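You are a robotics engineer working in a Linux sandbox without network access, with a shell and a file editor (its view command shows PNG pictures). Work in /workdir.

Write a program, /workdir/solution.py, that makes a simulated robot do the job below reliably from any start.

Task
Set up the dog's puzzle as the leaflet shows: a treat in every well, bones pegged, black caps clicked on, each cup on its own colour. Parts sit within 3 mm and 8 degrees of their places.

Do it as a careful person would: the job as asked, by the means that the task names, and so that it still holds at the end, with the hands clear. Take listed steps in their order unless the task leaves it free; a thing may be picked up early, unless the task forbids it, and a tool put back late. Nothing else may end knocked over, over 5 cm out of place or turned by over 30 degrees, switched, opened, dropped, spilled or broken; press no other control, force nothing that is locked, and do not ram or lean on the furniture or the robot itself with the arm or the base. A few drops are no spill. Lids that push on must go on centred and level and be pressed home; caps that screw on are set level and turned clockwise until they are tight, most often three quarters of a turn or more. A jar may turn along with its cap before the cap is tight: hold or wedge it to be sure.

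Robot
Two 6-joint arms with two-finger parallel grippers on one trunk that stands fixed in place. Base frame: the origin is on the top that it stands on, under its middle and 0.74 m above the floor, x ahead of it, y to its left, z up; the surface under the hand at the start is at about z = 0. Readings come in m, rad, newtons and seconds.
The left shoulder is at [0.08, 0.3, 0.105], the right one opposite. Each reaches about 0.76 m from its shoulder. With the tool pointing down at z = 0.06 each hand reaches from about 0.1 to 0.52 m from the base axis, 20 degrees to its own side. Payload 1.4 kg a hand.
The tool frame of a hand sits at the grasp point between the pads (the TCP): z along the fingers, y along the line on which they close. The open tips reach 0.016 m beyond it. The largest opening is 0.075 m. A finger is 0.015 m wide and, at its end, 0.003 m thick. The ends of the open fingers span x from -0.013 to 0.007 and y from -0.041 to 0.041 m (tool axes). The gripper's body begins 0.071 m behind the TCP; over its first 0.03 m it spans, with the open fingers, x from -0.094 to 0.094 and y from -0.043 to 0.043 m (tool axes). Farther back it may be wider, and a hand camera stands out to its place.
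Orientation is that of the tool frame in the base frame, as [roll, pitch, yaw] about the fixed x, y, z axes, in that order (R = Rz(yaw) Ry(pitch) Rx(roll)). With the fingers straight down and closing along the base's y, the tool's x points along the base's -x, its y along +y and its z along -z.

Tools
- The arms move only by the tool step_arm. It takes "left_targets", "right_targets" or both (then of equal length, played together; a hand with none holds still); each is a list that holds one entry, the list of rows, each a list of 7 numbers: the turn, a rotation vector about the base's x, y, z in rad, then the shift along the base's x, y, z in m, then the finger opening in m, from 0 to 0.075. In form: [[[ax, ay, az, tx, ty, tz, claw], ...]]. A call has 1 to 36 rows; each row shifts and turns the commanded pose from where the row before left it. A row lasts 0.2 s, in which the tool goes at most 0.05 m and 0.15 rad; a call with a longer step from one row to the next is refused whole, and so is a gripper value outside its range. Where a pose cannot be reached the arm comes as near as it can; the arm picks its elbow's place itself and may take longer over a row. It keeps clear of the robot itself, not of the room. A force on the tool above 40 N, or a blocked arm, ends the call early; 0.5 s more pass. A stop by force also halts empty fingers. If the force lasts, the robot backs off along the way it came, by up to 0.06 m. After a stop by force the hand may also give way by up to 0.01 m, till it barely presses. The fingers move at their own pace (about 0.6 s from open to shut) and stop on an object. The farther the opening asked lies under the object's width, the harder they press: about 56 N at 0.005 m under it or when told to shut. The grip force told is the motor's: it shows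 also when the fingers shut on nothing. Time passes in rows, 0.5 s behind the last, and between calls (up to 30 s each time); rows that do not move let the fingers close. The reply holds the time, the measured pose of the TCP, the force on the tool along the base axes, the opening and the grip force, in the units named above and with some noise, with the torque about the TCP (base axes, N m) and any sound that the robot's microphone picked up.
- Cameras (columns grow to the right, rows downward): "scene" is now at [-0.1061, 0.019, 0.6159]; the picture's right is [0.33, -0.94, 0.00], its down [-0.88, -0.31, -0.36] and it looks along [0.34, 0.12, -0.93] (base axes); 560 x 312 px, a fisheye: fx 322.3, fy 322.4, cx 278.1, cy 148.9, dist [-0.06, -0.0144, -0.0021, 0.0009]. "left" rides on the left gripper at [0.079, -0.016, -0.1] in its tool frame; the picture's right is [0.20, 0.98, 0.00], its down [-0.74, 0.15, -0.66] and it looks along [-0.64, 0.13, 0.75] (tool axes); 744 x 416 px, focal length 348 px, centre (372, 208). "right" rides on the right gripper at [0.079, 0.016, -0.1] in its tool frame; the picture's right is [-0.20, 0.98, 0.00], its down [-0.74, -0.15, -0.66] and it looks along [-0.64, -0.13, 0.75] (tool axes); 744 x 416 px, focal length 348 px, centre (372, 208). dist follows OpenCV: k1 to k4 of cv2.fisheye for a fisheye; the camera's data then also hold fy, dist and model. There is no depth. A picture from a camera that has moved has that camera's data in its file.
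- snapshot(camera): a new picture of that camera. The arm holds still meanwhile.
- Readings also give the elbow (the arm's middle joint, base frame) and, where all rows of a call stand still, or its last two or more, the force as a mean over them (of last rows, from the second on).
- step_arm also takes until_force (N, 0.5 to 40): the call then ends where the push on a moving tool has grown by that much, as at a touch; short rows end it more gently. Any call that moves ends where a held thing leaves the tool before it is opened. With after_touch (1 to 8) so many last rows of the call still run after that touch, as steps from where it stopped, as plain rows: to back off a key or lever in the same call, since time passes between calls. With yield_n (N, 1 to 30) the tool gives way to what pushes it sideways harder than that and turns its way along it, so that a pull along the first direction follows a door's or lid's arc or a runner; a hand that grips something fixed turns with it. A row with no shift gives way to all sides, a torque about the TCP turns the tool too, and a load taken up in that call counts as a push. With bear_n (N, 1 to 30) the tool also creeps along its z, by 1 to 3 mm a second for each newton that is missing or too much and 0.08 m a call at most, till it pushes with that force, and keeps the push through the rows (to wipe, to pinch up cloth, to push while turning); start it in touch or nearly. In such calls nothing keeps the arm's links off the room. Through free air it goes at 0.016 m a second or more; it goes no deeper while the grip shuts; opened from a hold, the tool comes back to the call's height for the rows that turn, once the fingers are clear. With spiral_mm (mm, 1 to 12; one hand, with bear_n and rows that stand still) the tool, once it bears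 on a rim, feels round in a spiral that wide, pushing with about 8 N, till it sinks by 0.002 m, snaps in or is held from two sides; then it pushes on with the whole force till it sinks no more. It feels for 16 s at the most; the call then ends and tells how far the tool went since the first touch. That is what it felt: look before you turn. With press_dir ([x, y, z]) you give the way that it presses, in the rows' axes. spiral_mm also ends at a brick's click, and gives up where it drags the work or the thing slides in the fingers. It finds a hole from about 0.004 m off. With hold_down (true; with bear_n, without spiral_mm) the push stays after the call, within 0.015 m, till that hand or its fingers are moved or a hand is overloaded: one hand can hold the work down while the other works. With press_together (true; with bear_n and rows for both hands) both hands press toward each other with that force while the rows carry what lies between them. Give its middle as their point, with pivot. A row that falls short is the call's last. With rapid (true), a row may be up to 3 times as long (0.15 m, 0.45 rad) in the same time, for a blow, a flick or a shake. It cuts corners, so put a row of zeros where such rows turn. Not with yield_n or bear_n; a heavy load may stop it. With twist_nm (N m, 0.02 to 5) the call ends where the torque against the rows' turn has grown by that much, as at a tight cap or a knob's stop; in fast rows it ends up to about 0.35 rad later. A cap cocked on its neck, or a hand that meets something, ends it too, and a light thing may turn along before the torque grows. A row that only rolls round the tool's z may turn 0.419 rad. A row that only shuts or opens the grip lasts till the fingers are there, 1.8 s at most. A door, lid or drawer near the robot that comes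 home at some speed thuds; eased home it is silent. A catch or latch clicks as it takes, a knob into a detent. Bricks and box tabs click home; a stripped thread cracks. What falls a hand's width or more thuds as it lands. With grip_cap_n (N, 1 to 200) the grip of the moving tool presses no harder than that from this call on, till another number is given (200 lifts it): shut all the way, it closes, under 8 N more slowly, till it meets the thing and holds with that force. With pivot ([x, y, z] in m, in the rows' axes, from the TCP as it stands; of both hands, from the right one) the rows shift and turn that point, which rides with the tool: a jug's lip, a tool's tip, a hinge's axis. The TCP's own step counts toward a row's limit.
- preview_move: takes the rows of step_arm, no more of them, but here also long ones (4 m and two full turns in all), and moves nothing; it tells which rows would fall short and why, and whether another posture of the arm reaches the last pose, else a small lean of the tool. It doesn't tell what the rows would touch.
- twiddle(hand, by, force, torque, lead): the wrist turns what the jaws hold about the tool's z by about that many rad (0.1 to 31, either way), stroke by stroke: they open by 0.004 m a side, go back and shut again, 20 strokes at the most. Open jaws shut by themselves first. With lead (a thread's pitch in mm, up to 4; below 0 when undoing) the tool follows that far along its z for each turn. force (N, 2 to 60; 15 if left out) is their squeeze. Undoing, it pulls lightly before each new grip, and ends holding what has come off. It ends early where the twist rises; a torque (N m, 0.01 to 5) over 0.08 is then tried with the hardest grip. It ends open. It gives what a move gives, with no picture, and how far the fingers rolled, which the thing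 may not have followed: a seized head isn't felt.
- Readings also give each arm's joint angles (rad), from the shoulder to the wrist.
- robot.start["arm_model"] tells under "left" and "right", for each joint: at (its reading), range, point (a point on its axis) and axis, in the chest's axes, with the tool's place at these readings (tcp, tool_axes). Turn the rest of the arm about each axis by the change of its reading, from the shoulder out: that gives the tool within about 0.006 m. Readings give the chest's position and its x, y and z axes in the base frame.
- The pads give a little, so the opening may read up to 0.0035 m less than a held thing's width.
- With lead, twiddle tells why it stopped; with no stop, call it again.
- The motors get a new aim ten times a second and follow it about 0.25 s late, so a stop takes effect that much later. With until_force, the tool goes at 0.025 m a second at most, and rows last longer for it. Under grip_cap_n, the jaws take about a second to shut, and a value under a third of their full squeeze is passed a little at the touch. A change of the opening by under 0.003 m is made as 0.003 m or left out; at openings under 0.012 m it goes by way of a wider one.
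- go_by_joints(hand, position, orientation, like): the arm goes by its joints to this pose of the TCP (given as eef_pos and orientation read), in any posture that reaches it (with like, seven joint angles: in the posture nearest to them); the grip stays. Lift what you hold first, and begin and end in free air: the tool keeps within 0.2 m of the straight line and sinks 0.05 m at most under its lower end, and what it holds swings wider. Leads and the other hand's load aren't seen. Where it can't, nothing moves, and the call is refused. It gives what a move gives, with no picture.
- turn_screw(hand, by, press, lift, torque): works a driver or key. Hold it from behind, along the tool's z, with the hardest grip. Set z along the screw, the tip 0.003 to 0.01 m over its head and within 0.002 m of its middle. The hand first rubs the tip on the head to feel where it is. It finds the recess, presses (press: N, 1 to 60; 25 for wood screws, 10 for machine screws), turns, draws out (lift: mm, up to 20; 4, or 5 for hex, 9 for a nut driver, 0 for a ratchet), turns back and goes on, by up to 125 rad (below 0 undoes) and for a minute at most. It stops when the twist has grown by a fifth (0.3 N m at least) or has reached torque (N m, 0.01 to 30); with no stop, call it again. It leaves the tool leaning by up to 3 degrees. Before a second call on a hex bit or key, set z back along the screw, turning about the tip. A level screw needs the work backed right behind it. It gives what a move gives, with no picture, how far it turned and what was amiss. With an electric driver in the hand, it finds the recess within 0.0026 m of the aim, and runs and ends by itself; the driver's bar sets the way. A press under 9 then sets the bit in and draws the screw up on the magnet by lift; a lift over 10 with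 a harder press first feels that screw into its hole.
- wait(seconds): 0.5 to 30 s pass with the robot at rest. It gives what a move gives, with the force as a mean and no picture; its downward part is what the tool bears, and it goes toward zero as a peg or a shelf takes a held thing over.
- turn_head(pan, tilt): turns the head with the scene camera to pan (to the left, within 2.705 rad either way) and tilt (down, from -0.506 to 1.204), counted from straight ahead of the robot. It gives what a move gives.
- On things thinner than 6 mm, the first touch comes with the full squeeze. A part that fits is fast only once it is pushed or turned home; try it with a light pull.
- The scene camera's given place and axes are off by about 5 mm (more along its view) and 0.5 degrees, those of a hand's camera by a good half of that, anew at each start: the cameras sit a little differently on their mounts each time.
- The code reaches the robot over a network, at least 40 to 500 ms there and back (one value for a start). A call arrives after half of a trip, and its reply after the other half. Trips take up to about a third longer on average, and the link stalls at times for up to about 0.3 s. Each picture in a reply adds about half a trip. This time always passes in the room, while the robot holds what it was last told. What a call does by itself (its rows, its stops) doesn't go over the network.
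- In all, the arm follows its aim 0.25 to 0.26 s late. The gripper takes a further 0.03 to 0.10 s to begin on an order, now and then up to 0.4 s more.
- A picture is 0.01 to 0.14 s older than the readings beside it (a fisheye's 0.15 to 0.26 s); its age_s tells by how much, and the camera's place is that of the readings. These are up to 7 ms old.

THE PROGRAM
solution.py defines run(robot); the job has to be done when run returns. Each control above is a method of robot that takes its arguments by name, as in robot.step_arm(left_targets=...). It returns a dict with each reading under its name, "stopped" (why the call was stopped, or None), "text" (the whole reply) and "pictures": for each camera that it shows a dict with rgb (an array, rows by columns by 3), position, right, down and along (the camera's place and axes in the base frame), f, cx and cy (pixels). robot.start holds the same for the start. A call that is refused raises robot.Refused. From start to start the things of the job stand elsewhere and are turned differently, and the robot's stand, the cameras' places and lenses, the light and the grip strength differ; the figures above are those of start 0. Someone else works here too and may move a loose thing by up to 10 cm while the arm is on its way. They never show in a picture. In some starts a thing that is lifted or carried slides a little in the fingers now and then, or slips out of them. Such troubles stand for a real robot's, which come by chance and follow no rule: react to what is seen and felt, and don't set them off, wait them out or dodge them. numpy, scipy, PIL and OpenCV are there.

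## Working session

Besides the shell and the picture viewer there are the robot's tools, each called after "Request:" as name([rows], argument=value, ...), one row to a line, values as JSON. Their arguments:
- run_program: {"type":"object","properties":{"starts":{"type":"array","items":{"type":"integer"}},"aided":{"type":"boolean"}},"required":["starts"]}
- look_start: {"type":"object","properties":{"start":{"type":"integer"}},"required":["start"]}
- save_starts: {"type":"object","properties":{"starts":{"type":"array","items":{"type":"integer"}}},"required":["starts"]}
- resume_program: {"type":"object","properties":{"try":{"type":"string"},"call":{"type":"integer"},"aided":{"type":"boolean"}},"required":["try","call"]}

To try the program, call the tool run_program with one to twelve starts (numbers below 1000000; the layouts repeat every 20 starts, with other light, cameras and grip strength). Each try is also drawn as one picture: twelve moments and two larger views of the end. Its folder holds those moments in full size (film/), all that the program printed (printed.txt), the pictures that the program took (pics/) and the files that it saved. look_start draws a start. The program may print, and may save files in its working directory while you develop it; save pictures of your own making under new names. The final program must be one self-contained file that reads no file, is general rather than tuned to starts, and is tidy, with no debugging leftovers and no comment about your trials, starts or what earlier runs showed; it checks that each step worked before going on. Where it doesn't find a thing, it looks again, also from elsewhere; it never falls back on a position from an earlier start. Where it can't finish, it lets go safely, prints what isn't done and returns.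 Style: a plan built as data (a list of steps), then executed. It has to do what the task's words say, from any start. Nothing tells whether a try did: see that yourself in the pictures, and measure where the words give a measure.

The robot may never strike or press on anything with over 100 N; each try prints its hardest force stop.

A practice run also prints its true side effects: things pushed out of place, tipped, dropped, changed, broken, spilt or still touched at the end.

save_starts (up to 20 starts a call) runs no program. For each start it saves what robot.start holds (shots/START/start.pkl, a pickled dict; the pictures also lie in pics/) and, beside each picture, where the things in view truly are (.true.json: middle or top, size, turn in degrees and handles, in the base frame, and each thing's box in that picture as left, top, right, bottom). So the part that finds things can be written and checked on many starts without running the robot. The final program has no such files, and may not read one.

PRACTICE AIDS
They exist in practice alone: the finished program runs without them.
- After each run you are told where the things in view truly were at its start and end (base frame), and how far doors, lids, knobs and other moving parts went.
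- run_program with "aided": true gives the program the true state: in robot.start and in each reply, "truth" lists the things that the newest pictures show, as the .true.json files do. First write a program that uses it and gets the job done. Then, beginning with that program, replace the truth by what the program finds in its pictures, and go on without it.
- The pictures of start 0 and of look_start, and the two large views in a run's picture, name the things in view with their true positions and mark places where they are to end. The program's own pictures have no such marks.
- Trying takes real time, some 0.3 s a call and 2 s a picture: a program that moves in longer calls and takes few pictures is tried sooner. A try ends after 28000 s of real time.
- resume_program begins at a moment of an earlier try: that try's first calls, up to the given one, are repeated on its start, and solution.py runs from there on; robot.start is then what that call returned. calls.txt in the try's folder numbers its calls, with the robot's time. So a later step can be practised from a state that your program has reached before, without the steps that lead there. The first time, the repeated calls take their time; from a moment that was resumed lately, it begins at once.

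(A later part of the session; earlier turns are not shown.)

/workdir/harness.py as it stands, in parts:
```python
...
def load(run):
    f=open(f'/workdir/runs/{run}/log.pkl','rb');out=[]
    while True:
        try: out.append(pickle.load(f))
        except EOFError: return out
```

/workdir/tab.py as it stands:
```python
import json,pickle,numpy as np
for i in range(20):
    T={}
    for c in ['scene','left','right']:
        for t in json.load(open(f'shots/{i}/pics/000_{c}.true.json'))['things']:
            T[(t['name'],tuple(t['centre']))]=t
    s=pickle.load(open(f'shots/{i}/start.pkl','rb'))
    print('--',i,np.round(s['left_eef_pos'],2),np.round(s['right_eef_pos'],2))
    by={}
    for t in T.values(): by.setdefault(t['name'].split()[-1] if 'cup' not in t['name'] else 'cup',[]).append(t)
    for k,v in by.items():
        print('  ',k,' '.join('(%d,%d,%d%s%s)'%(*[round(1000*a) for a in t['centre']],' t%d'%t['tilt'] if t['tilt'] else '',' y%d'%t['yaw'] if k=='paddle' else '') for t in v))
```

```bash
cd /workdir && cat src/d_survey.py src/e_room.py; cat x_close.py; cat harness.py
```

```text
# ------------------------------------------------------------------------------ looking around

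CELL = 0.002
MAP_X, MAP_Y = np.arange(0.66, -0.07, -CELL), np.arange(0.8, -0.8, -CELL)
MAP = np.stack([*np.meshgrid(MAP_X, MAP_Y, indexing="ij"), np.zeros((len(MAP_X), len(MAP_Y)))], -1)
BALL = unit(np.array([p for p in product((-1, 0, 1), repeat=3) if any(p)], float))


def map_point(column, row, height=0.0):
    return np.array([MAP_X[0] - CELL * row, MAP_Y[0] - CELL * column, height])


def disc(cells):
    return cv2.getStructuringElement(cv2.MORPH_ELLIPSE, (cells, cells))


def smooth(image, metres):
    return cv2.GaussianBlur(image, (0, 0), metres / CELL)


def opened(mask, cells):
    return cv2.morphologyEx(np.uint8(mask), cv2.MORPH_OPEN, disc(cells)) > 0


def grown(mask, cells):
    return cv2.dilate(np.uint8(mask), disc(cells)) > 0


def blobs(mask):
    """The connected parts of a mask as arrays of (column, row), the largest first."""
    _, labels = cv2.connectedComponents(np.uint8(mask))
    rows, columns = np.nonzero(labels)
    order = np.argsort(labels[rows, columns], kind="stable")
    cuts = np.flatnonzero(np.diff(labels[rows, columns][order])) + 1
    parts = np.split(np.stack([columns, rows], 1)[order], cuts)
    return sorted((part for part in parts if len(part)), key=len, reverse=True)


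def from_above(view, height):
    """The picture laid out on a level plane, and which cells of that map the view shows."""
    pixels = view.project(MAP + Z * height)
    ahead = (MAP + Z * height - view.pose[0]) @ view.pose[1][:, 2] > 0.02
    return sample(view.rgb, pixels), view.shows(pixels, border=1) & ahead


def hide_arm(view, hand, q):
    pose, points, _ = links(hand, q)
    base, shoulder, elbow, wrist, palm, _ = points
    bend = elbow + 0.06 * unit(np.cross(np.cross(wrist - elbow, shoulder - elbow), -(wrist - elbow)))
    for a, b in [(base * [1, 1, 0], shoulder), (shoulder, elbow), (elbow, bend), (bend, wrist), (wrist, palm),
                 (palm, carry(pose, [-0.044, 0, -0.09]))]:
        for part in np.linspace(0, 0.75, 4):
            view.hide(np.vstack([a + (b - a) * t + 0.05 * BALL for t in (part, part + 0.25)]))
    view.hide(carry(pose, list(product((-0.1, 0.11), (-0.055, 0.055), (-0.13, -0.06)))))
    view.hide(carry(pose, [*product((-0.06, 0.02), (-0.07, 0.07), [-0.06]), *product((-0.02, 0.02), (-0.055, 0.055), [0.03])]))


def level_pose(pose, height):
    return np.append(pose[0][:2], height), about_z(heading(pose[1][:, 0]))


def turned_in_view(view, pose, shift, roll=0.0):
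    """The pose at which a thing shows shifted by some pixels, and rolled about the line of sight."""
    sight = pose[0] - view.pose[0]
    target = view.on_plane(view.project(pose[0]) + shift, pose[0][2]) - view.pose[0]
    rotation = swing(sight, target) @ turn(roll * unit(sight))
    return view.pose[0] + rotation @ sight, rotation @ pose[1]


def find_board(view):
    """The board's rough pose and the colours of its rings, or None."""
    rgb, seen = from_above(view, BOARD_TOP)
    blue = blobs(opened(seen & (likeness(to_hsv(rgb), "blue") > 0.5), 3))
    if not blue or len(blue[0]) * CELL**2 < 1.5 * BOARD_HALF.prod():
        return None
    corners = np.array([map_point(*c, BOARD_TOP) for c in cv2.boxPoints(cv2.minAreaRect(np.float32(blue[0])))])
    short = min(corners[1] - corners[0], corners[2] - corners[1], key=norm)
    annulus = np.vstack([r * level(np.arange(16) * np.pi / 8) for r in (0.017, 0.022)])
    options = []
    for yaw in (heading(short), heading(-short)):
        pose = corners.mean(0), about_z(yaw)
        hsv = sample(view.hsv, view.project(carry(pose, np.array(RINGS)[:, None] + annulus)))
        match = np.array([likeness(hsv, colour).mean(1) for colour in CUP_COLOURS])
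        order = max(permutations(range(4)), key=lambda p: match[p, range(4)].sum())
        options.append((match[order, range(4)].sum(), pose, [CUP_COLOURS[i] for i in order]))
    return max(options, key=lambda option: option[0])[1:]


def fit_board(view, outline, pose, information, span, rolls=(0.0,)):
    """Fits the board, which may show up to span pixels off."""
    options = []
    for roll in rolls:
        shifts, scores = search_shifts(view, outline, turned_in_view(view, pose, 0, roll), span, max(2.0, span / 24))
        options.append((scores.max(), turned_in_view(view, pose, shifts[scores.argmax()], roll)))
    start = max(options, key=lambda option: option[0])[1]
    reaches = (12, 8, 5, 3, 2, 2) if view.fisheye is None else (4, 3, 2, 2)
    return fit_outline([view], outline, start, information, reaches, prior=pose)


def filled(cells):
    """The mask of the hull of some map cells."""
    return cv2.fillConvexPoly(np.zeros(MAP.shape[:2], np.uint8), cv2.convexHull(np.int32(cells)), 1) > 0


def within(box, points, margin=0.0):
    """Which points lie over a box (pose, half sizes)."""
    return (np.abs(carry(inverse(box[0]), points))[..., :2] < box[1][:2] + margin).all(-1)


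def board_box(board):
    return shifted(board, -Z * BOARD_TOP / 2), np.append(BOARD_HALF, BOARD_TOP / 2)


class Table:
    """What stays on the table: the mat, the leaflet and other clutter, read from head camera views."""
    CLUTTER_HEIGHT, LEAFLET_LEAN = 0.1, 0.38

    def __init__(self, views, board):
        rgb, seen = from_above(views[0], MAT_TOP / 2)
        for view in views[1:]:
            other, also = from_above(view, MAT_TOP / 2)
            rgb, seen = np.where(seen[..., None], rgb, other), seen | also
        hsv = to_hsv(smooth(rgb, 0.002))
        wood, grey, white = (seen & (likeness(hsv, colour) > 0.5) for colour in ("wood", "mat", "white"))
        self.top = filled(np.vstack([b for b in blobs(opened(wood, 9)) if len(b) > 6000]))
        trunk = Room(np.zeros((0, 4)), TRUNK_BOXES, TRUNK_RODS).distances(MAP.reshape(-1, 3) + Z * 0.03, floor=-1)
        self.trunk = trunk.reshape(seen.shape) < 0.004
        self.mat = self.fit_mat(grown(opened(grey, 7), 5) & grown(opened(wood, 5), 5) & ~grown(self.trunk, 15), board)
        light = np.log(hsv[..., 2] + 0.05)
        odd = (np.abs((hsv[..., 0] - np.median(hsv[wood, 0]) + 180) % 360 - 180) > 7.5) | (hsv[..., 1] < 0.16)
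        odd |= np.abs(light - smooth(light, 0.008)) > 0.13
        odd &= self.top & seen & ~within(self.mat, MAP, 0.004) & ~grown(self.trunk, 15)
        self.boxes, self.columns, self.clutter = [self.mat], [], np.zeros_like(seen)
        for cells in blobs(opened(smooth(np.float32(odd), 0.007) > 0.5, 19)):
            if len(cells) * CELL**2 > 0.005:
                self.add_clutter(cells, white[cells[:, 1], cells[:, 0]].mean() > 0.5)

    @staticmethod
    def fit_mat(border, board):
        """The rectangle round the board whose sides pass through most of the border cells."""
        local, options = carry(inverse(board), MAP[border]), []
        for yaw in np.arange(-0.3, 0.3, 0.004):
            sides, votes = [], 0
            for axis, sign in product((0, 1), (-1, 1)):
                counts, bounds = np.histogram(sign * local @ about_z(yaw)[:, axis], np.arange(BOARD_HALF[axis], 0.55, CELL))
                counts = np.convolve(counts, [1, 2, 2, 2, 1], "same")
                sides.append(sign * (bounds[counts.argmax()] + CELL / 2))
                votes += counts.max()
            options.append((votes, yaw, np.reshape(sides, (2, 2))))
        _, yaw, sides = max(options, key=lambda option: option[0])
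        axes = board[1] @ about_z(yaw)
        return (board[0] * [1, 1, 0] + axes[:, :2] @ sides.mean(1), axes), np.append(np.ptp(sides, axis=1) / 2, MAT_TOP)

    def add_clutter(self, cells, is_white):
        mask = filled(cells)
        self.clutter |= mask
        local = carry(inverse(self.mat[0]), MAP[cells[:, 1], cells[:, 0]])
        near = np.percentile(local[:, 0], 1)
        foot = local[local[:, 0] < near + 0.04, 1]
        if is_white and near > 0.1 and np.ptp(foot) > 0.2:
            half = np.array([0.08, np.ptp(foot) / 2 + 0.005, 0.3])
            axes = self.mat[0][1] @ about_y(self.LEAFLET_LEAN)
            middle = carry(self.mat[0], [near, (foot.min() + foot.max()) / 2, 0])
            self.boxes.append(((middle + axes @ (half * [1, 0, 0.9]), axes), half))
        else:
            depth = cv2.distanceTransform(np.uint8(mask), cv2.DIST_L2, 3)[::8, ::8] * CELL
            for point, inward in zip(MAP[::8, ::8][depth > 0.005], depth[depth > 0.005]):
                self.columns.append([*point[:2], 0.011, min(0.025 + 2.2 * inward, self.CLUTTER_HEIGHT)])

    def heights(self, point, board, margin=0.0):
        """The heights of the surfaces that may lie under a point known to within the margin."""
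        found = []
        for box, height in ((board_box(board), BOARD_TOP), (self.mat, MAT_TOP)):
            if within(box, point, margin):
                found.append(height)
            if within(box, point, -margin):
                return found
        return found + [0.0]


def standing_out(channel, size, radius, spare=1):
    """By how much each spot of a map exceeds its surroundings all round, but for some spare directions."""
    steps = np.round(level(np.arange(12) * np.pi / 6)[:, :2] * radius / CELL).astype(int)
    around = np.array([np.roll(blurred, step, (0, 1)) for blurred in [smooth(channel, 0.003)] for step in steps])
    return np.maximum(smooth(channel, size) - np.sort(around, axis=0)[-1 - spare], 0)


def spot_small_parts(view, allowed):
    """Treats by their red core or pale body, caps as dark spots, pegs as orange ones: (kind, point, score)."""
    rgb, seen = from_above(view, 0.024)
    red, green, blue = np.log(np.moveaxis(rgb, -1, 0) + 12)
    middle, wide = to_hsv(smooth(rgb, 0.003)), to_hsv(smooth(rgb, 0.006))
    pale = np.minimum(green, green - 2 * (0.4 - red + blue))
    core = standing_out(red - green, 0.002, 0.01) * likeness(wide, "warm")
    body = standing_out(pale, 0.005, 0.023) * likeness(wide, "warm")
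    orange = standing_out(red - (green + blue) / 2, 0.005, 0.022, 2) * likeness(middle, "orange")
    evidence = {TREAT: core / 0.2 + body / 0.5 - np.maximum(orange - 0.3, 0) * 8,
                CAP: standing_out(-np.maximum.reduce([red, green, blue]), 0.005, 0.025) * likeness(middle, "black") / 0.5,
                PEG: orange / 0.45}
    for kind, score in evidence.items():
        peaks = (score >= cv2.dilate(score, disc(15))) & (score > 0.12) & allowed & ~grown(~seen, 7)
        for row, column in np.argwhere(peaks):
            yield kind, map_point(column, row, 0.024), np.tanh(score[row, column])


def attitudes(kind, fallen):
    """Ways in which a part may rest on a level surface."""
    if not kind.round:
        return [about_z(a) @ about_y(flip) for a in np.arange(24) * np.pi / 12 for flip in (0, np.pi)[:1 + fallen]]
    sides = [lying(kind, a) for a in np.arange(6 if kind.reversible else 12) * np.pi / 6]
    return [np.eye(3)] + (sides + [about_y(np.pi)][kind.reversible:] if fallen else [])


def spot_large_parts(view, allowed, kinds, fallen):
    """Cups and bones, by their outline at patches of their colour: (kind, pose, score)."""
    rgb, seen = from_above(view, 0.024)
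    hsv = to_hsv(rgb)
    for kind in kinds:
        for cells in blobs(opened(allowed & seen & (likeness(hsv, kind.shape.colour) > 0.5), 9))[:6]:
            pieces = min(3, 1 + int(len(cells) * CELL**2 / 0.007))
            for piece in np.array_split(cells[np.argsort(cells[:, np.ptp(cells, axis=0).argmax()])], pieces):
                centre, options = map_point(*piece.mean(0), MAT_TOP), []
                span = norm(view.project(centre + 0.026 * X) - view.project(centre))
                for axes in attitudes(kind, fallen):
                    pose = resting(kind, centre, axes)
                    shifts, scores = search_shifts(view, kind.shape, pose, span, span / 8)
                    options.append((kind, (view.on_plane(view.project(pose[0]) + shifts[scores.argmax()], pose[0][2]), axes), scores.max()))
                for _, pose, _ in sorted(options, key=lambda option: -option[2])[:3]:
                    pose = fit_outline([view], kind.shape, pose, spread(0.01, 0.01, 0.001, 0.01, 0.01, 0.2), (4, 3, 2)).pose
                    options.append((kind, pose, search_shifts(view, kind.shape, pose, 0)[1][0]))
                yield max(options, key=lambda option: option[2])


def spot_parts(view, table, board, fallen=False):
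    """Everything in a view that may be a loose part, the likeliest first."""
    allowed = ~grown(~table.top, 25) & ~table.trunk & grown(~table.clutter, 5)
    if not fallen:
        allowed &= ~within(board_box(board), MAP, -0.004)
    found = [(kind, (point - Z * 0.004, np.eye(3)), score) for kind, point, score in spot_small_parts(view, allowed)]
    found += spot_large_parts(view, allowed & ~table.clutter, [BONE, *CUPS.values()], fallen)
    parts = []
    for kind, pose, score in found:
        height = resting(kind, Z * table.heights(pose[0], board)[0], pose[1])[0][2]
        parts.append(Part(kind, (view.on_plane(view.project(pose[0]), height), pose[1]), score))
    return sorted(parts, key=lambda part: -part.score)


def overlap(a, b):
    """Whether two parts are too near each other to be both there."""
    return norm((a.pose[0] - b.pose[0])[:2]) < 0.4 * (a.kind.width + b.kind.width) + 0.012 * (a.kind is b.kind is BONE) * 2


# ------------------------------------------------------------------------------- keeping clear

def strewn(corners, spacing):
    """Points along a chain of corners."""
    corners = np.array(corners, float)
    return np.vstack([np.linspace(a, b, int(norm(b - a) / spacing) + 2) for a, b in zip(corners, corners[1:])])


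FAR_TIP, FAR_KINK = BACK_TIP * [0, 1, 1] - X * 0.0079, BACK_KINK * [0, 1, 1] - X * 0.029
FINGER_POINTS = np.vstack([strewn(edge, 0.008) for edge in (
    [PAD_ROOT_NEAR, PAD_TIP_NEAR, PAD_TIP_FAR, PAD_ROOT_FAR],
    [BACK_HEEL, BACK_ROOT, BACK_KINK, BACK_TIP, FAR_TIP, FAR_KINK, BACK_ROOT - X * 0.058, BACK_HEEL - X * 0.065],
    [(BACK_TIP + FAR_TIP) / 2, (BACK_KINK + FAR_KINK) / 2, BACK_ROOT - X * 0.03])])
BODY_POINTS = np.array([*product(np.linspace(-0.094, 0.01, 6), np.linspace(-0.06, 0.06, 6), [-0.071]),
                        *product((-0.096, -0.044, 0.012), (-0.06, 0.0, 0.06), [-0.1]),
                        *product((0.062, 0.096), (-0.032, 0.0, 0.032), (-0.087, -0.122)),
                        *product((-0.09, 0.03), (-0.04, 0.04), (-0.16, -0.2))])
TRUNK_BOXES = [((arm_base(hand) * [1, 1, 0], np.eye(3)), np.array([0.033, 0.105, 0.053])) for hand in SIDE]
TRUNK_RODS = [(np.zeros(3), Z * 0.01, 0.055), (Z * 0.05, np.array([-0.128, 0.0, 0.5]), 0.035)]


def hand_points(gap):
    return np.vstack([on_finger(FINGER_POINTS, 1, gap), on_finger(FINGER_POINTS, -1, gap), BODY_POINTS])


def to_segment(points, a, b):
    along = np.clip((points - a) @ (b - a) / ((b - a) @ (b - a)), 0, 1)
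    return norm(points - a - along[..., None] * (b - a))


def outside(*excesses):
    """Distance to a solid from how far a point lies beyond each of its bounds; below 0 inside."""
    return np.sqrt(sum(np.maximum(e, 0) ** 2 for e in excesses)) + np.minimum(np.maximum.reduce(excesses), 0)


@dataclass
class Room:
    """What stands in the way: columns (x, y, radius, top), boxes (pose, half sizes), rods (a, b, radius)."""
    columns: np.ndarray
    boxes: list
    rods: list

    def distances(self, points, floor=0.0):
        nearest = points[:, 2] - floor
        for pose, half in self.boxes:
            nearest = np.minimum(nearest, outside(*(np.abs(carry(inverse(pose), points)) - half).T))
        for a, b, radius in self.rods:
            nearest = np.minimum(nearest, to_segment(points, a, b) - radius)
        reach = 0.04 + self.columns[:, 2:3]
        near = self.columns[((self.columns[:, :2] + reach > points[:, :2].min(0))
                             & (self.columns[:, :2] - reach < points[:, :2].max(0))).all(1)]
        low = points[:, 2] < near[:, 3].max(initial=-1) + 0.04
        if low.any():
            x, y, z = points[low].T[:, :, None]
            gaps = outside(np.hypot(x - near[:, 0], y - near[:, 1]) - near[:, 2], z - near[:, 3])
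            nearest[low] = np.minimum(nearest[low], gaps.min(1))
        return nearest


def arm_rods(hand, q):
    pose, points, _ = links(hand, q)
    return [(points[0] * [1, 1, 0], points[1], 0.045), (points[1], points[2], 0.045), (points[2], points[3], 0.06), (points[3], points[4], 0.05),
            (points[4], carry(pose, [0, 0, -0.09]), 0.09), (carry(pose, [0, 0, -0.09]), pose[0], 0.06)]


def room_to_spare(room, hand, q, pose, points):
    """The least distance from points of the tool to the room and to the arm's own upper arm."""
    world = carry(pose, points)
    joints = links(hand, q)[1]
    return min(room.distances(world).min(), to_segment(world, joints[1], joints[2]).min() - 0.047)


import sys;sys.path.insert(0,'/workdir')
from core import *
from harness import Spy
import pickle
np.set_printoptions(precision=2,suppress=True,linewidth=160)
def tuck(a,bearing,r=0.25,z=0.21,lean=0.35):
    b=bearing*SIDE[a.hand];return a.joints((arm_base(a.hand)*[1,1,0]+level(b)*r+Z*z,tool_axes(b,lean)))
def aim_pose(arm,target,axes,dist,dip=0.2):
    m=arm.calibration.mount;d=axes@m[1]@unit(Z-Y*dip)
    return target-d*dist-axes@m[0],axes
def run(robot):
    robot=Spy(robot)
    arms={h:Arm(robot,h) for h in SIDE}
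    robot.turn_head(pan=0,tilt=1.05)
    views=[];truth=[]
    for bearing,r in ((-0.45,0.3),(2.35,0.3)):
        for h,a in arms.items():
            here=-a.q[0]
            a.sweep([tuck(a,here),tuck(a,bearing,r)])
        v=View(robot.snapshot(camera='scene')['pictures']['scene'])
        for h,a in arms.items(): hide_arm(v,h,a.q)
        views.append(v);truth+=robot.truth
    pose,cols=find_board(views[1]);outline=board_outline(cols)
    f=fit_board(views[1],outline,pose,spread(.02,.02,.006,.009,.009,.1),10,(-.04,0,.04))
    board=level_pose(f.pose,BOARD_TOP);print('board',board[0]*1000,f.score)
    room=Room(np.array([[0,0,.06,.12],[.06,.3,.05,.16],[.06,-.3,.05,.16]]),[((board[0]*[1,1,0],board[1]),np.array([.5,.8,.08])),((board[0]*[1,1,0]+X*.43,board[1]),np.array([.2,.22,.4]))],[])
    out=[]
    for h,a in arms.items():
        cands=[];bear=heading(board[0]-arm_base(h));pts=hand_points(FULL_GAP)
        for dy,lean in product(np.arange(-1.5,1.6,0.375),np.arange(-0.2,0.9,0.2)):
            for D in np.arange(0.22,0.6,0.04):
                p=aim_pose(a,board[0],tool_axes(bear+dy,lean),D);q=a.joints(p,0.15)
                if q is not None and room_to_spare(room,h,q,p,pts)>0.025: cands.append((p,D,q));break
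        print(h,len(cands));a.sweep([tuck(a,bear*SIDE[h])])
        for i in range(7):
            cov=np.linalg.inv(a.calibration.information)
            def gain(c):
                J=a.calibration.slopes(c[2],0);N=Calibration.SCATTER*(1+(c[1]/.3)**4)
                return np.linalg.slogdet(np.eye(6)+np.linalg.solve(N,J@cov@J.T))[1]
            p,D,q=max(cands,key=gain) if i else min(cands,key=lambda c:c[1])
            a.opening=(FULL_GAP,0.03)[i%2]
            a.sweep([a.calibration.joints(p)],rest=3)
            v=a.look();ff=a.fit_mount(v);v.pose=chain(a.pose,a.calibration.mount)
            f=fit_board(v,outline,board,spread(.03,.03,.03,.1,.1,.1),72 if i<2 else 30,np.arange(-.09,.1,.03))
            cam,doubt=camera_seen(v,f,board);d=difference(cam,v.pose)
            0 and print(h,i,round(D,2),'fing %.2f board %.2f %d'%(ff.score,f.score,f.count),'pred',d[:3]*1000,np.degrees(d[3:]),'sd',np.sqrt(np.diag(doubt))[:3]*1000,'mount',a.calibration.values[18:24]*1000)
            if f.score>.35: a.calibration.sightings.append((a.q,a.slack,cam,doubt));a.calibration.update()
        print(a.calibration.values*1000)
        a.opening=FULL_GAP
        done=set();truth=list({(t['name'],tuple(t['centre'])):t for t in truth+robot.all}.values())
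        for t in truth:
            k=t['name'].split()[-1]+str(t['tilt']);c=np.array(t['centre']);rel=c-arm_base(h)
            if (k in done and 'cap' not in k and 'cup' not in k) or not 0.15<norm(rel[:2])<0.46 or 'board' in k: continue
            done.add(k)
            for dy,lean in ((0,0.1 if norm(rel[:2])<.38 else .3),(0.9,0.45),(-0.9,0.45)):
                for D in (.15,.17,.19,.21):
                    p=aim_pose(a,c,tool_axes(heading(rel)+dy,lean),D,0.25);q=a.joints(p,0.08)
                    if q is not None and p[0][2]>0.082 and room.distances(carry(p,pts))[-12:].min()>.01 and (np.abs(p[0]-board[0])[:2]>[.12,.17]).any() and carry(p,pts)[:,2].min()>.065: break
                else: continue
                up=a.joints(shifted(a.pose,Z*.03)),a.joints(shifted(p,Z*.03))
                a.sweep([tuck(a,-a.q[0],.28,.17,.3) if norm(p[0]-a.pose[0])>.12 else a.q,tuck(a,-q[0],.28,.17,.3) if norm(p[0]-a.pose[0])>.12 else q,q],rest=3)
                v=a.look();out.append((t,np.uint8(v.rgb),v.pose,a.pose,a.gap,robot.n))
        a.sweep([tuck(a,-a.q[0]),tuck(a,1.5)])
    pickle.dump((board,out),open('close.pkl','wb'))
"""Development only: logs every call and reply."""
import pickle,zlib,numpy as np,cv2,traceback,sys
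def pack(r):
    r=dict(r);r['pictures']={c:{**p,'rgb':cv2.imencode('.png',p['rgb'],[cv2.IMWRITE_PNG_COMPRESSION,1])[1]} for c,p in r.get('pictures',{}).items()};return r
def unpack(r):
    r=dict(r);r['pictures']={c:{**p,'rgb':cv2.imdecode(p['rgb'],1)} for c,p in r.get('pictures',{}).items()};return r
class Spy:
    def __init__(s,robot):
        s.r=robot;s.start=robot.start;s.Refused=robot.Refused;s.f=open('log.pkl','wb');s.n=0;s.note('start',{},pack(robot.start));s.truth=robot.start.get('truth');s.all=list(s.truth or [])
    def note(s,*a): pickle.dump(a,s.f);s.f.flush()
    def __getattr__(s,name):
        def call(**k):
            r=getattr(s.r,name)(**k);s.n+=1;s.note(name,k,pack(r))
            if r.get('truth'): s.truth=r['truth'];s.all+=s.truth
            return r
        return call
def load(run):
    f=open(f'/workdir/runs/{run}/log.pkl','rb');out=[]
    while True:
        try: out.append(pickle.load(f))
        except EOFError: return out
```

View /workdir/start0/pics/000_scene.png

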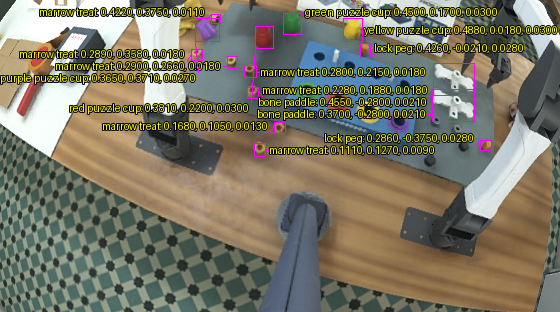

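```bash
cd /workdir && rm -f V.pkl V2.pkl V3.pkl; python3 tab.py | cut -c1-260; cat surv2.py; cat show.py; cat crop.py; ls runs; ls runs/007_start14 runs/007_start14/pics | head -60; python3 -c "
import json;print(json.dumps(json.load(open('shots/1/pics/000_scene.true.json')))[:1500])" 2>/dev/null || ls shots/1 shots/1/*
```

```text
-- 0 [0.4  0.29 0.11] [ 0.4  -0.29  0.12]
   treat (111,127,9) (168,105,13 t31) (228,188,18) (280,215,18) (515,297,11 t90) (289,358,18) (422,375,11 t90) (290,266,18)
   cup (450,170,30) (381,220,30) (488,18,30) (365,371,27 t21)
   paddle (455,-280,21 y-90) (370,-280,21 y-90)
   peg (426,-21,28) (286,-375,28)
-- 1 [0.4  0.29 0.12] [ 0.4  -0.29  0.12]
   treat (272,202,18) (246,373,12 t23) (125,119,9) (246,250,18) (520,268,11 t90) (427,313,18) (354,351,18) (293,144,18)
   cup (460,75,30) (490,198,30) (425,162,30) (368,276,30)
   paddle (497,-361,21 y-170) (370,-280,21 y-90)
   peg (448,-151,28) (440,-253,28)
-- 2 [0.4  0.29 0.11] [ 0.4  -0.29  0.12]
   treat (217,166,18) (273,270,18) (85,128,9) (129,92,9) (362,340,18) (318,256,18) (308,203,18) (293,144,18)
   cup (419,176,30) (467,359,30) (473,-7,30) (376,270,30)
   paddle (494,-313,21 y-17) (370,-280,21 y-90)
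   peg (472,-227,28) (313,-388,28)
-- 3 [0.4  0.29 0.11] [ 0.4  -0.29  0.12]
   treat (263,205,18) (264,243,18) (199,188,18) (129,159,9) (446,322,18) (289,288,18) (313,330,18) (293,144,18)
   cup (486,-122,30) (450,245,30) (474,72,30) (372,195,30)
   paddle (408,-247,21 y155) (343,-384,21 y-48)
   peg (422,-111,28) (305,-290,28)
-- 4 [0.4  0.29 0.11] [ 0.4  -0.29  0.12]
   treat (162,194,9) (230,320,18) (250,261,18) (324,385,18) (400,283,18) (298,255,18) (345,283,18)
   cup (464,73,30) (425,397,30) (344,218,30) (519,305,26 t14)
   paddle (455,-230,21 y-90) (370,-230,21 y-90)
   peg (493,-58,28) (297,-311,28)
   cap (149,-187,9)
-- 5 [0.4  0.29 0.11] [ 0.4  -0.29  0.12]
   treat (273,221,18) (231,372,13 t30) (124,150,9) (275,275,18) (412,289,18) (402,372,13 t30) (521,211,11 t90) (445,354,18)
   cup (376,189,30) (350,280,30) (456,105,30) (512,273,27 t20)
   paddle (483,-348,21 y72) (370,-280,21 y-90)
   peg (455,10,28) (388,-365,28)
-- 6 [0.19 0.63 0.11] [ 0.4  -0.29  0.12]
   treat (239,615,18) (231,448,18) (383,681,11 t90) (446,679,11 t90) (319,515,18) (293,444,18)
   cup (442,422,30) (410,552,30) (455,283,30) (487,585,30)
   paddle (392,34,21 y4) (344,-89,21 y80)
   peg (437,139,28) (284,80,28)
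   cap (118,104,9) (87,46,9)
-- 7 [0.4  0.29 0.11] [ 0.4  -0.29  0.12]
   treat (262,371,13 t32) (115,108,9) (236,236,18) (199,142,18) (331,357,18) (390,318,18) (364,252,18) (499,253,18)
   cup (492,134,30) (478,338,30) (408,188,30) (388,383,25 t13)
   paddle (481,-333,21 y-144) (307,-370,21 y-1)
   peg (452,29,28) (319,-277,28)
-- 8 [0.4  0.29 0.11] [ 0.4  -0.29  0.12]
   treat (80,142,9) (276,352,18) (97,101,9) (231,273,18) (365,320,18) (298,310,18) (485,312,18) (293,144,18)
   cup (465,158,30) (358,232,30) (447,40,30) (421,356,30)
   paddle (484,-342,21 y104) (370,-280,21 y-90)
   peg (449,-105,28) (305,-290,28)
-- 9 [0.4  0.29 0.11] [ 0.4  -0.29  0.12]
   treat (277,375,11 t90) (232,301,18) (205,189,18) (184,108,18) (371,305,18) (292,261,18) (341,255,18) (335,358,18)
   cup (483,108,30) (464,223,30) (319,159,30) (441,307,30)
   paddle (455,-280,21 y-90) (370,-280,21 y-90)
   peg (476,20,28) (291,-372,28)
-- 10 [0.4  0.29 0.11] [ 0.4  -0.29  0.12]
   treat (169,-24,13 t31) (159,-89,11 t90) (259,158,18) (262,36,18) (302,158,18) (387,114,18) (298,5,18) (293,-56,18)
   cup (450,-69,30) (324,58,30) (353,-42,30) (419,45,30)
   paddle (455,-480,21 y-90) (370,-480,21 y-90)
   peg (437,-350,28)
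   cap (93,-461,9)
-- 11 [0.4  0.29 0.12] [ 0.16 -0.54  0.12]
   treat (266,-28,18) (181,-9,18) (95,-81,9) (148,-61,9) (400,-10,18) (415,175,11 t90) (345,121,18) (285,124,18)
   cup (438,-334,30) (402,110,30) (453,-252,30) (514,66,27 t17)
   paddle (455,-480,21 y-90) (370,-480,21 y-90)
   peg (305,-430,28) (387,-588,28)
-- 12 [0.4  0.29 0.11] [ 0.4  -0.29  0.12]
   treat (235,351,18) (185,187,18) (272,207,18) (181,100,18) (314,277,18) (408,310,18) (446,239,18) (301,355,18)
   cup (475,153,30) (358,218,30) (470,-9,30) (488,327,30)
   paddle (470,-262,21 y-93) (370,-280,21 y-90)
   peg (450,-107,28) (305,-290,28)
-- 13 [0.4  0.29 0.11] [ 0.4  -0.29  0.12]
   treat (183,131,11 t90) (160,-114,18) (218,66,18) (77,-124,9) (467,-35,11 t90) (300,-55,18) (248,-75,18) (350,-56,18)
   cup (421,-165,30) (448,77,30) (398,-335,30) (349,79,30)
   paddle (436,-621,21 y-86) (320,-530,21 y-90)
   peg (389,-273,28) (253,-572,28)
-- 14 [0.4  0.29 0.12] [ 0.4  -0.29  0.12]
   treat (114,222,11 t90) (217,193,18) (132,162,18) (433,398,18) (383,277,18) (269,275,18)
   cup (409,161,30) (325,310,30) (428,-56,30) (305,375,30)
   paddle (424,-215,21 y-81) (293,-332,21 y61)
   peg (427,39,28) (356,-230,28)
   cap (56,-156,9) (191,-339,18)
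-- 15 [0.4  0.29 0.11] [ 0.4  -0.29  0.12]
   treat (209,100,18) (114,-132,11 t90) (26,-113,9) (190,8,18) (294,98,18) (275,-27,18) (352,126,11 t90) (246,84,18)
   cup (350,-67,30) (325,32,30) (425,-283,30) (398,54,30)
   paddle (435,-619,21 y170) (268,-626,21 y92)
   peg (370,-452,28) (342,-583,28)
-- 16 [0.4  0.29 0.1 ] [ 0.4  -0.29  0.12]
   treat (99,183,9) (248,254,18) (53,99,9) (231,148,18) (368,201,18) (361,334,18) (298,205,18) (293,144,18)
   cup (484,93,30) (394,266,30) (465,-35,30) (480,262,30)
   paddle (481,-314,21 y-170) (370,-280,21 y-90)
   peg (454,-234,28) (308,-265,28)
-- 17 [0.4  0.29 0.11] [ 0.4  -0.29  0.12]
   treat (189,201,18) (182,262,18) (88,162,9) (318,323,18) (231,290,18) (329,389,18) (305,276,18)
   cup (435,146,30) (325,220,30) (410,408,30)
   paddle (405,-230,21 y-90) (304,-230,21 y-99)
   peg (405,77,28) (333,-340,28)
   cap (134,-163,18) (199,-323,18)
-- 18 [0.4  0.29 0.11] [ 0.4  -0.29  0.12]
   treat (250,336,18) (22,128,9) (183,264,18) (515,310,11 t90) (451,293,18) (311,352,18) (467,362,18)
   cup (458,207,30) (452,423,30) (327,259,30) (353,453,30)
   paddle (455,-180,21 y-90) (370,-180,21 y-90)
   peg (448,38,28) (296,-242,28)
   cap (68,-79,9)
-- 19 [0.4  0.29 0.11] [ 0.4  -0.29  0.12]
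   treat (94,41,9) (240,295,18) (250,137,18) (276,200,18) (358,177,18) (311,327,11 t90) (335,253,18) (453,170,18)
   cup (450,61,30) (401,324,27 t17) (349,117,30) (513,201,27 t18)
   paddle (455,-330,21 y-90) (370,-330,21 y-90)
   peg (427,-205,28) (412,-434,28)
from surv import *
import json
def from_shot(i):
    s=pickle.load(open(f'shots/{i}/start.pkl','rb'));v=View(s['pictures']['scene'])
    for h in SIDE: hide_arm(v,h,np.delete(s[f'{h}_joint angles'],2))
    T={}
    for c in ['scene','left','right']:
        for t in json.load(open(f'shots/{i}/pics/000_{c}.true.json'))['things']: T[(t['name'],tuple(t['centre']))]=t
    return [v],list(T.values())
def kind_of(t):
    n=t['name'].split();return CUPS[n[0]] if n[-1]=='cup' else dict(treat=TREAT,paddle=BONE,cap=CAP,peg=PEG).get(n[-1])
if __name__=='__main__':
  ims=[]
  for run in sys.argv[1:]:
    V,T=from_shot(run) if run.isdigit() else views_of(run);V=V[::-1];t0=time.time()
    r=find_board(V[0])
    if r is None: print(run,'no board');continue
    p,cols=r;f=fit_board(V[0],board_outline(cols),p,spread(.02,.02,.006,.009,.009,.1),10,(-.04,0,.04))
    board=level_pose(f.pose,BOARD_TOP);cam=camera_seen(V[0],f,board)[0]
    for v in V: v.pose=cam
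    tb=Table(V,board)
    F=sorted([p for v in V for p in spot_parts(v,tb,board)],key=lambda p:-p.score);K=[]
    for p in F:
        if p.score>.12 and not any(overlap(p,o) for o in K): K.append(p)
    tr={id(p) for p in K for t in T if kind_of(t) is p.kind and norm(p.pose[0][:2]-t['centre'][:2])<.025}
    miss=[(t['name'].split()[-1],t['tilt'],np.int32(np.array(t['centre'][:2])*1000).tolist()) for t in T if kind_of(t) and any(v.shows(v.project(np.array([t['centre']])),8)[0] for v in V) and not any(kind_of(t) is p.kind and norm(p.pose[0][:2]-t['centre'][:2])<.025 for p in [p for p in K if p.kind is kind_of(t)][:KIT[kind_of(t)]+2])]
    print(run,' | '.join(' '.join('%d%s'%(p.score*100,'' if id(p) in tr else '?') for p in [p for p in K if p.kind is k][:KIT[k]+2]) for k in (TREAT,CAP,PEG,BONE)),'MISS',miss)
    im=np.uint8(from_above(V[0],.018)[0][...,::-1]).copy()
    for m,c in ((tb.top,(255,255,255)),(tb.clutter,(0,0,255)),(within(tb.mat,MAP),(0,255,0))): cv2.drawContours(im,cv2.findContours(np.uint8(m),cv2.RETR_LIST,cv2.CHAIN_APPROX_NONE)[0],-1,c,1)
    for p in [p for k in KIT for p in [p for p in K if p.kind is k][:KIT[k]+2]]:
        c=(int((MAP_Y[0]-p.pose[0][1])/CELL),int((MAP_X[0]-p.pose[0][0])/CELL));cv2.circle(im,c,9,(0,255,255),1);cv2.putText(im,p.kind.name[:2]+'%d'%(p.score*100),(c[0]+6,c[1]-6),0,.36,(255,255,255),1)
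    ims.append(im)
  sheet(ims[:6],2)
import sys,cv2,numpy as np,glob
# show.py out cols scale rot files...
out,cols,sc,rot=sys.argv[1],int(sys.argv[2]),float(sys.argv[3]),int(sys.argv[4])
ims=[]
for f in sys.argv[5:]:
    im=cv2.imread(f)
    if rot: im=im[::-1,::-1].copy()
    im=cv2.resize(im,None,fx=sc,fy=sc,interpolation=cv2.INTER_CUBIC if sc>1 else cv2.INTER_AREA)
    cv2.putText(im,f.split('/')[-1][:-4],(4,16),0,0.55,(0,255,255),1)
    ims.append(im)
H=max(i.shape[0] for i in ims);W=max(i.shape[1] for i in ims)
ims=[np.pad(i,((0,H-i.shape[0]),(0,W-i.shape[1]),(0,0))) for i in ims]
while len(ims)%cols: ims.append(np.zeros_like(ims[0]))
cv2.imwrite(out,np.vstack([np.hstack(ims[i:i+cols]) for i in range(0,len(ims),cols)]))
import sys,cv2,numpy as np
# crop.py out cols size  file:x,y,r ...   (x,y in the picture turned by 180 degrees)
out,cols,S=sys.argv[1],int(sys.argv[2]),int(sys.argv[3])
ims=[]
for a in sys.argv[4:]:
    f,c=a.split(':');x,y,r=map(int,c.split(','))
    im=cv2.imread(f)
    if 'scene' not in f: im=im[::-1,::-1].copy()
    im=cv2.getRectSubPix(im,(2*r,2*r),(x-.5,y-.5))
    ims.append(cv2.resize(im,(S,S),interpolation=cv2.INTER_CUBIC))
while len(ims)%cols: ims.append(np.zeros_like(ims[0]))
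cv2.imwrite(out,np.vstack([np.hstack(ims[i:i+cols]) for i in range(0,len(ims),cols)]))
002_start1
003_start0
004_start0
005_start0
005_start9
006_start13
006_start14
006_start15
006_start6
007_start14
008_start1
008_start5
009_start0
010_start1
010_start7
runs/007_start14:
calls.txt
close.pkl
film
film.png
log.pkl
pics
printed.txt
solution.py

runs/007_start14/pics:
000_left.json
000_left.png
000_right.json
000_right.png
000_scene.json
000_scene.png
005_scene.json
005_scene.png
010_scene.json
010_scene.png
014_left.json
014_left.png
017_left.json
017_left.png
020_left.json
020_left.png
023_left.json
023_left.png
025_left.json
025_left.png
028_left.json
028_left.png
031_left.json
031_left.png
034_left.json
034_left.png
036_left.json
036_left.png
039_left.json
039_left.png
041_left.json
041_left.png
044_left.json
044_left.png
047_left.json
047_left.png
051_left.json
051_left.png
057_right.json
057_right.png
060_right.json
060_right.png
062_right.json
062_right.png
065_right.json
065_right.png
067_right.json
067_right.png
070_right.json
{"time_s": 0.0, "things": [{"name": "marrow treat", "centre": [0.272, 0.202, 0.018], "size": [0.022, 0.022, 0.018], "yaw": 80.0, "tilt": 0, "foot_top_z": [0.009, 0.027], "box": [232, 122, 242, 133]}, {"name": "marrow treat", "centre": [0.246, 0.373, 0.012], "size": [0.022, 0.022, 0.018], "yaw": -16.0, "tilt": 23, "foot_top_z": [-0.002, 0.026], "box": [165, 119, 175, 130]}, {"name": "marrow treat", "centre": [0.125, 0.119, 0.009], "size": [0.022, 0.022, 0.018], "yaw": 20.0, "tilt": 0, "foot_top_z": [0.0, 0.018], "box": [250, 190, 260, 203]}, {"name": "marrow treat", "centre": [0.246, 0.25, 0.018], "size": [0.022, 0.022, 0.018], "yaw": 0.0, "tilt": 0, "foot_top_z": [0.009, 0.027], "box": [209, 128, 220, 139]}, {"name": "marrow treat", "centre":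 [0.52, 0.268, 0.011], "size": [0.022, 0.022, 0.018], "yaw": -90.0, "tilt": 90, "foot_top_z": [-0.003, 0.024], "box": [239, 48, 248, 57]}, {"name": "marrow treat", "centre": [0.427, 0.313, 0.018], "size": [0.022, 0.022, 0.018], "yaw": -116.0, "tilt": 0, "foot_top_z": [0.009, 0.027], "box": [211, 67, 221, 78]}, {"name": "marrow treat", "centre": [0.354, 0.351, 0.018], "size": [0.022, 0.022, 0.018], "yaw": 59.0, "tilt": 0, "foot_top_z": [0.009, 0.027], "box": [188, 85, 198, 96]}, {"name": "marrow treat", "centre": [0.293, 0.144, 0.018], "size": [0.022, 0.022, 0.018], "yaw": -90.0, "tilt": 0, "foot_top_z": [0.009, 0.027], "box": [259, 120, 269, 132]}, {"name": "green puzzle cup", "centre": [0.46, 0.075, 0.03], "size": [0.044, 0.044, 0.042], 
```

```bash
cd /workdir && python3 show.py v/a.png 2 1.5 0 runs/007_start14/pics/005_scene.png runs/007_start14/pics/010_scene.png runs/010_start1/pics/*scene.png && ls runs/010_start1/pics/*scene.png; python3 show.py v/b.png 2 1 1 runs/007_start14/pics/014_left.png runs/007_start14/pics/020_left.png runs/007_start14/pics/057_right.png runs/007_start14/pics/067_right.png
```

```text
runs/010_start1/pics/000_scene.png
runs/010_start1/pics/005_scene.png
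runs/010_start1/pics/010_scene.png
```

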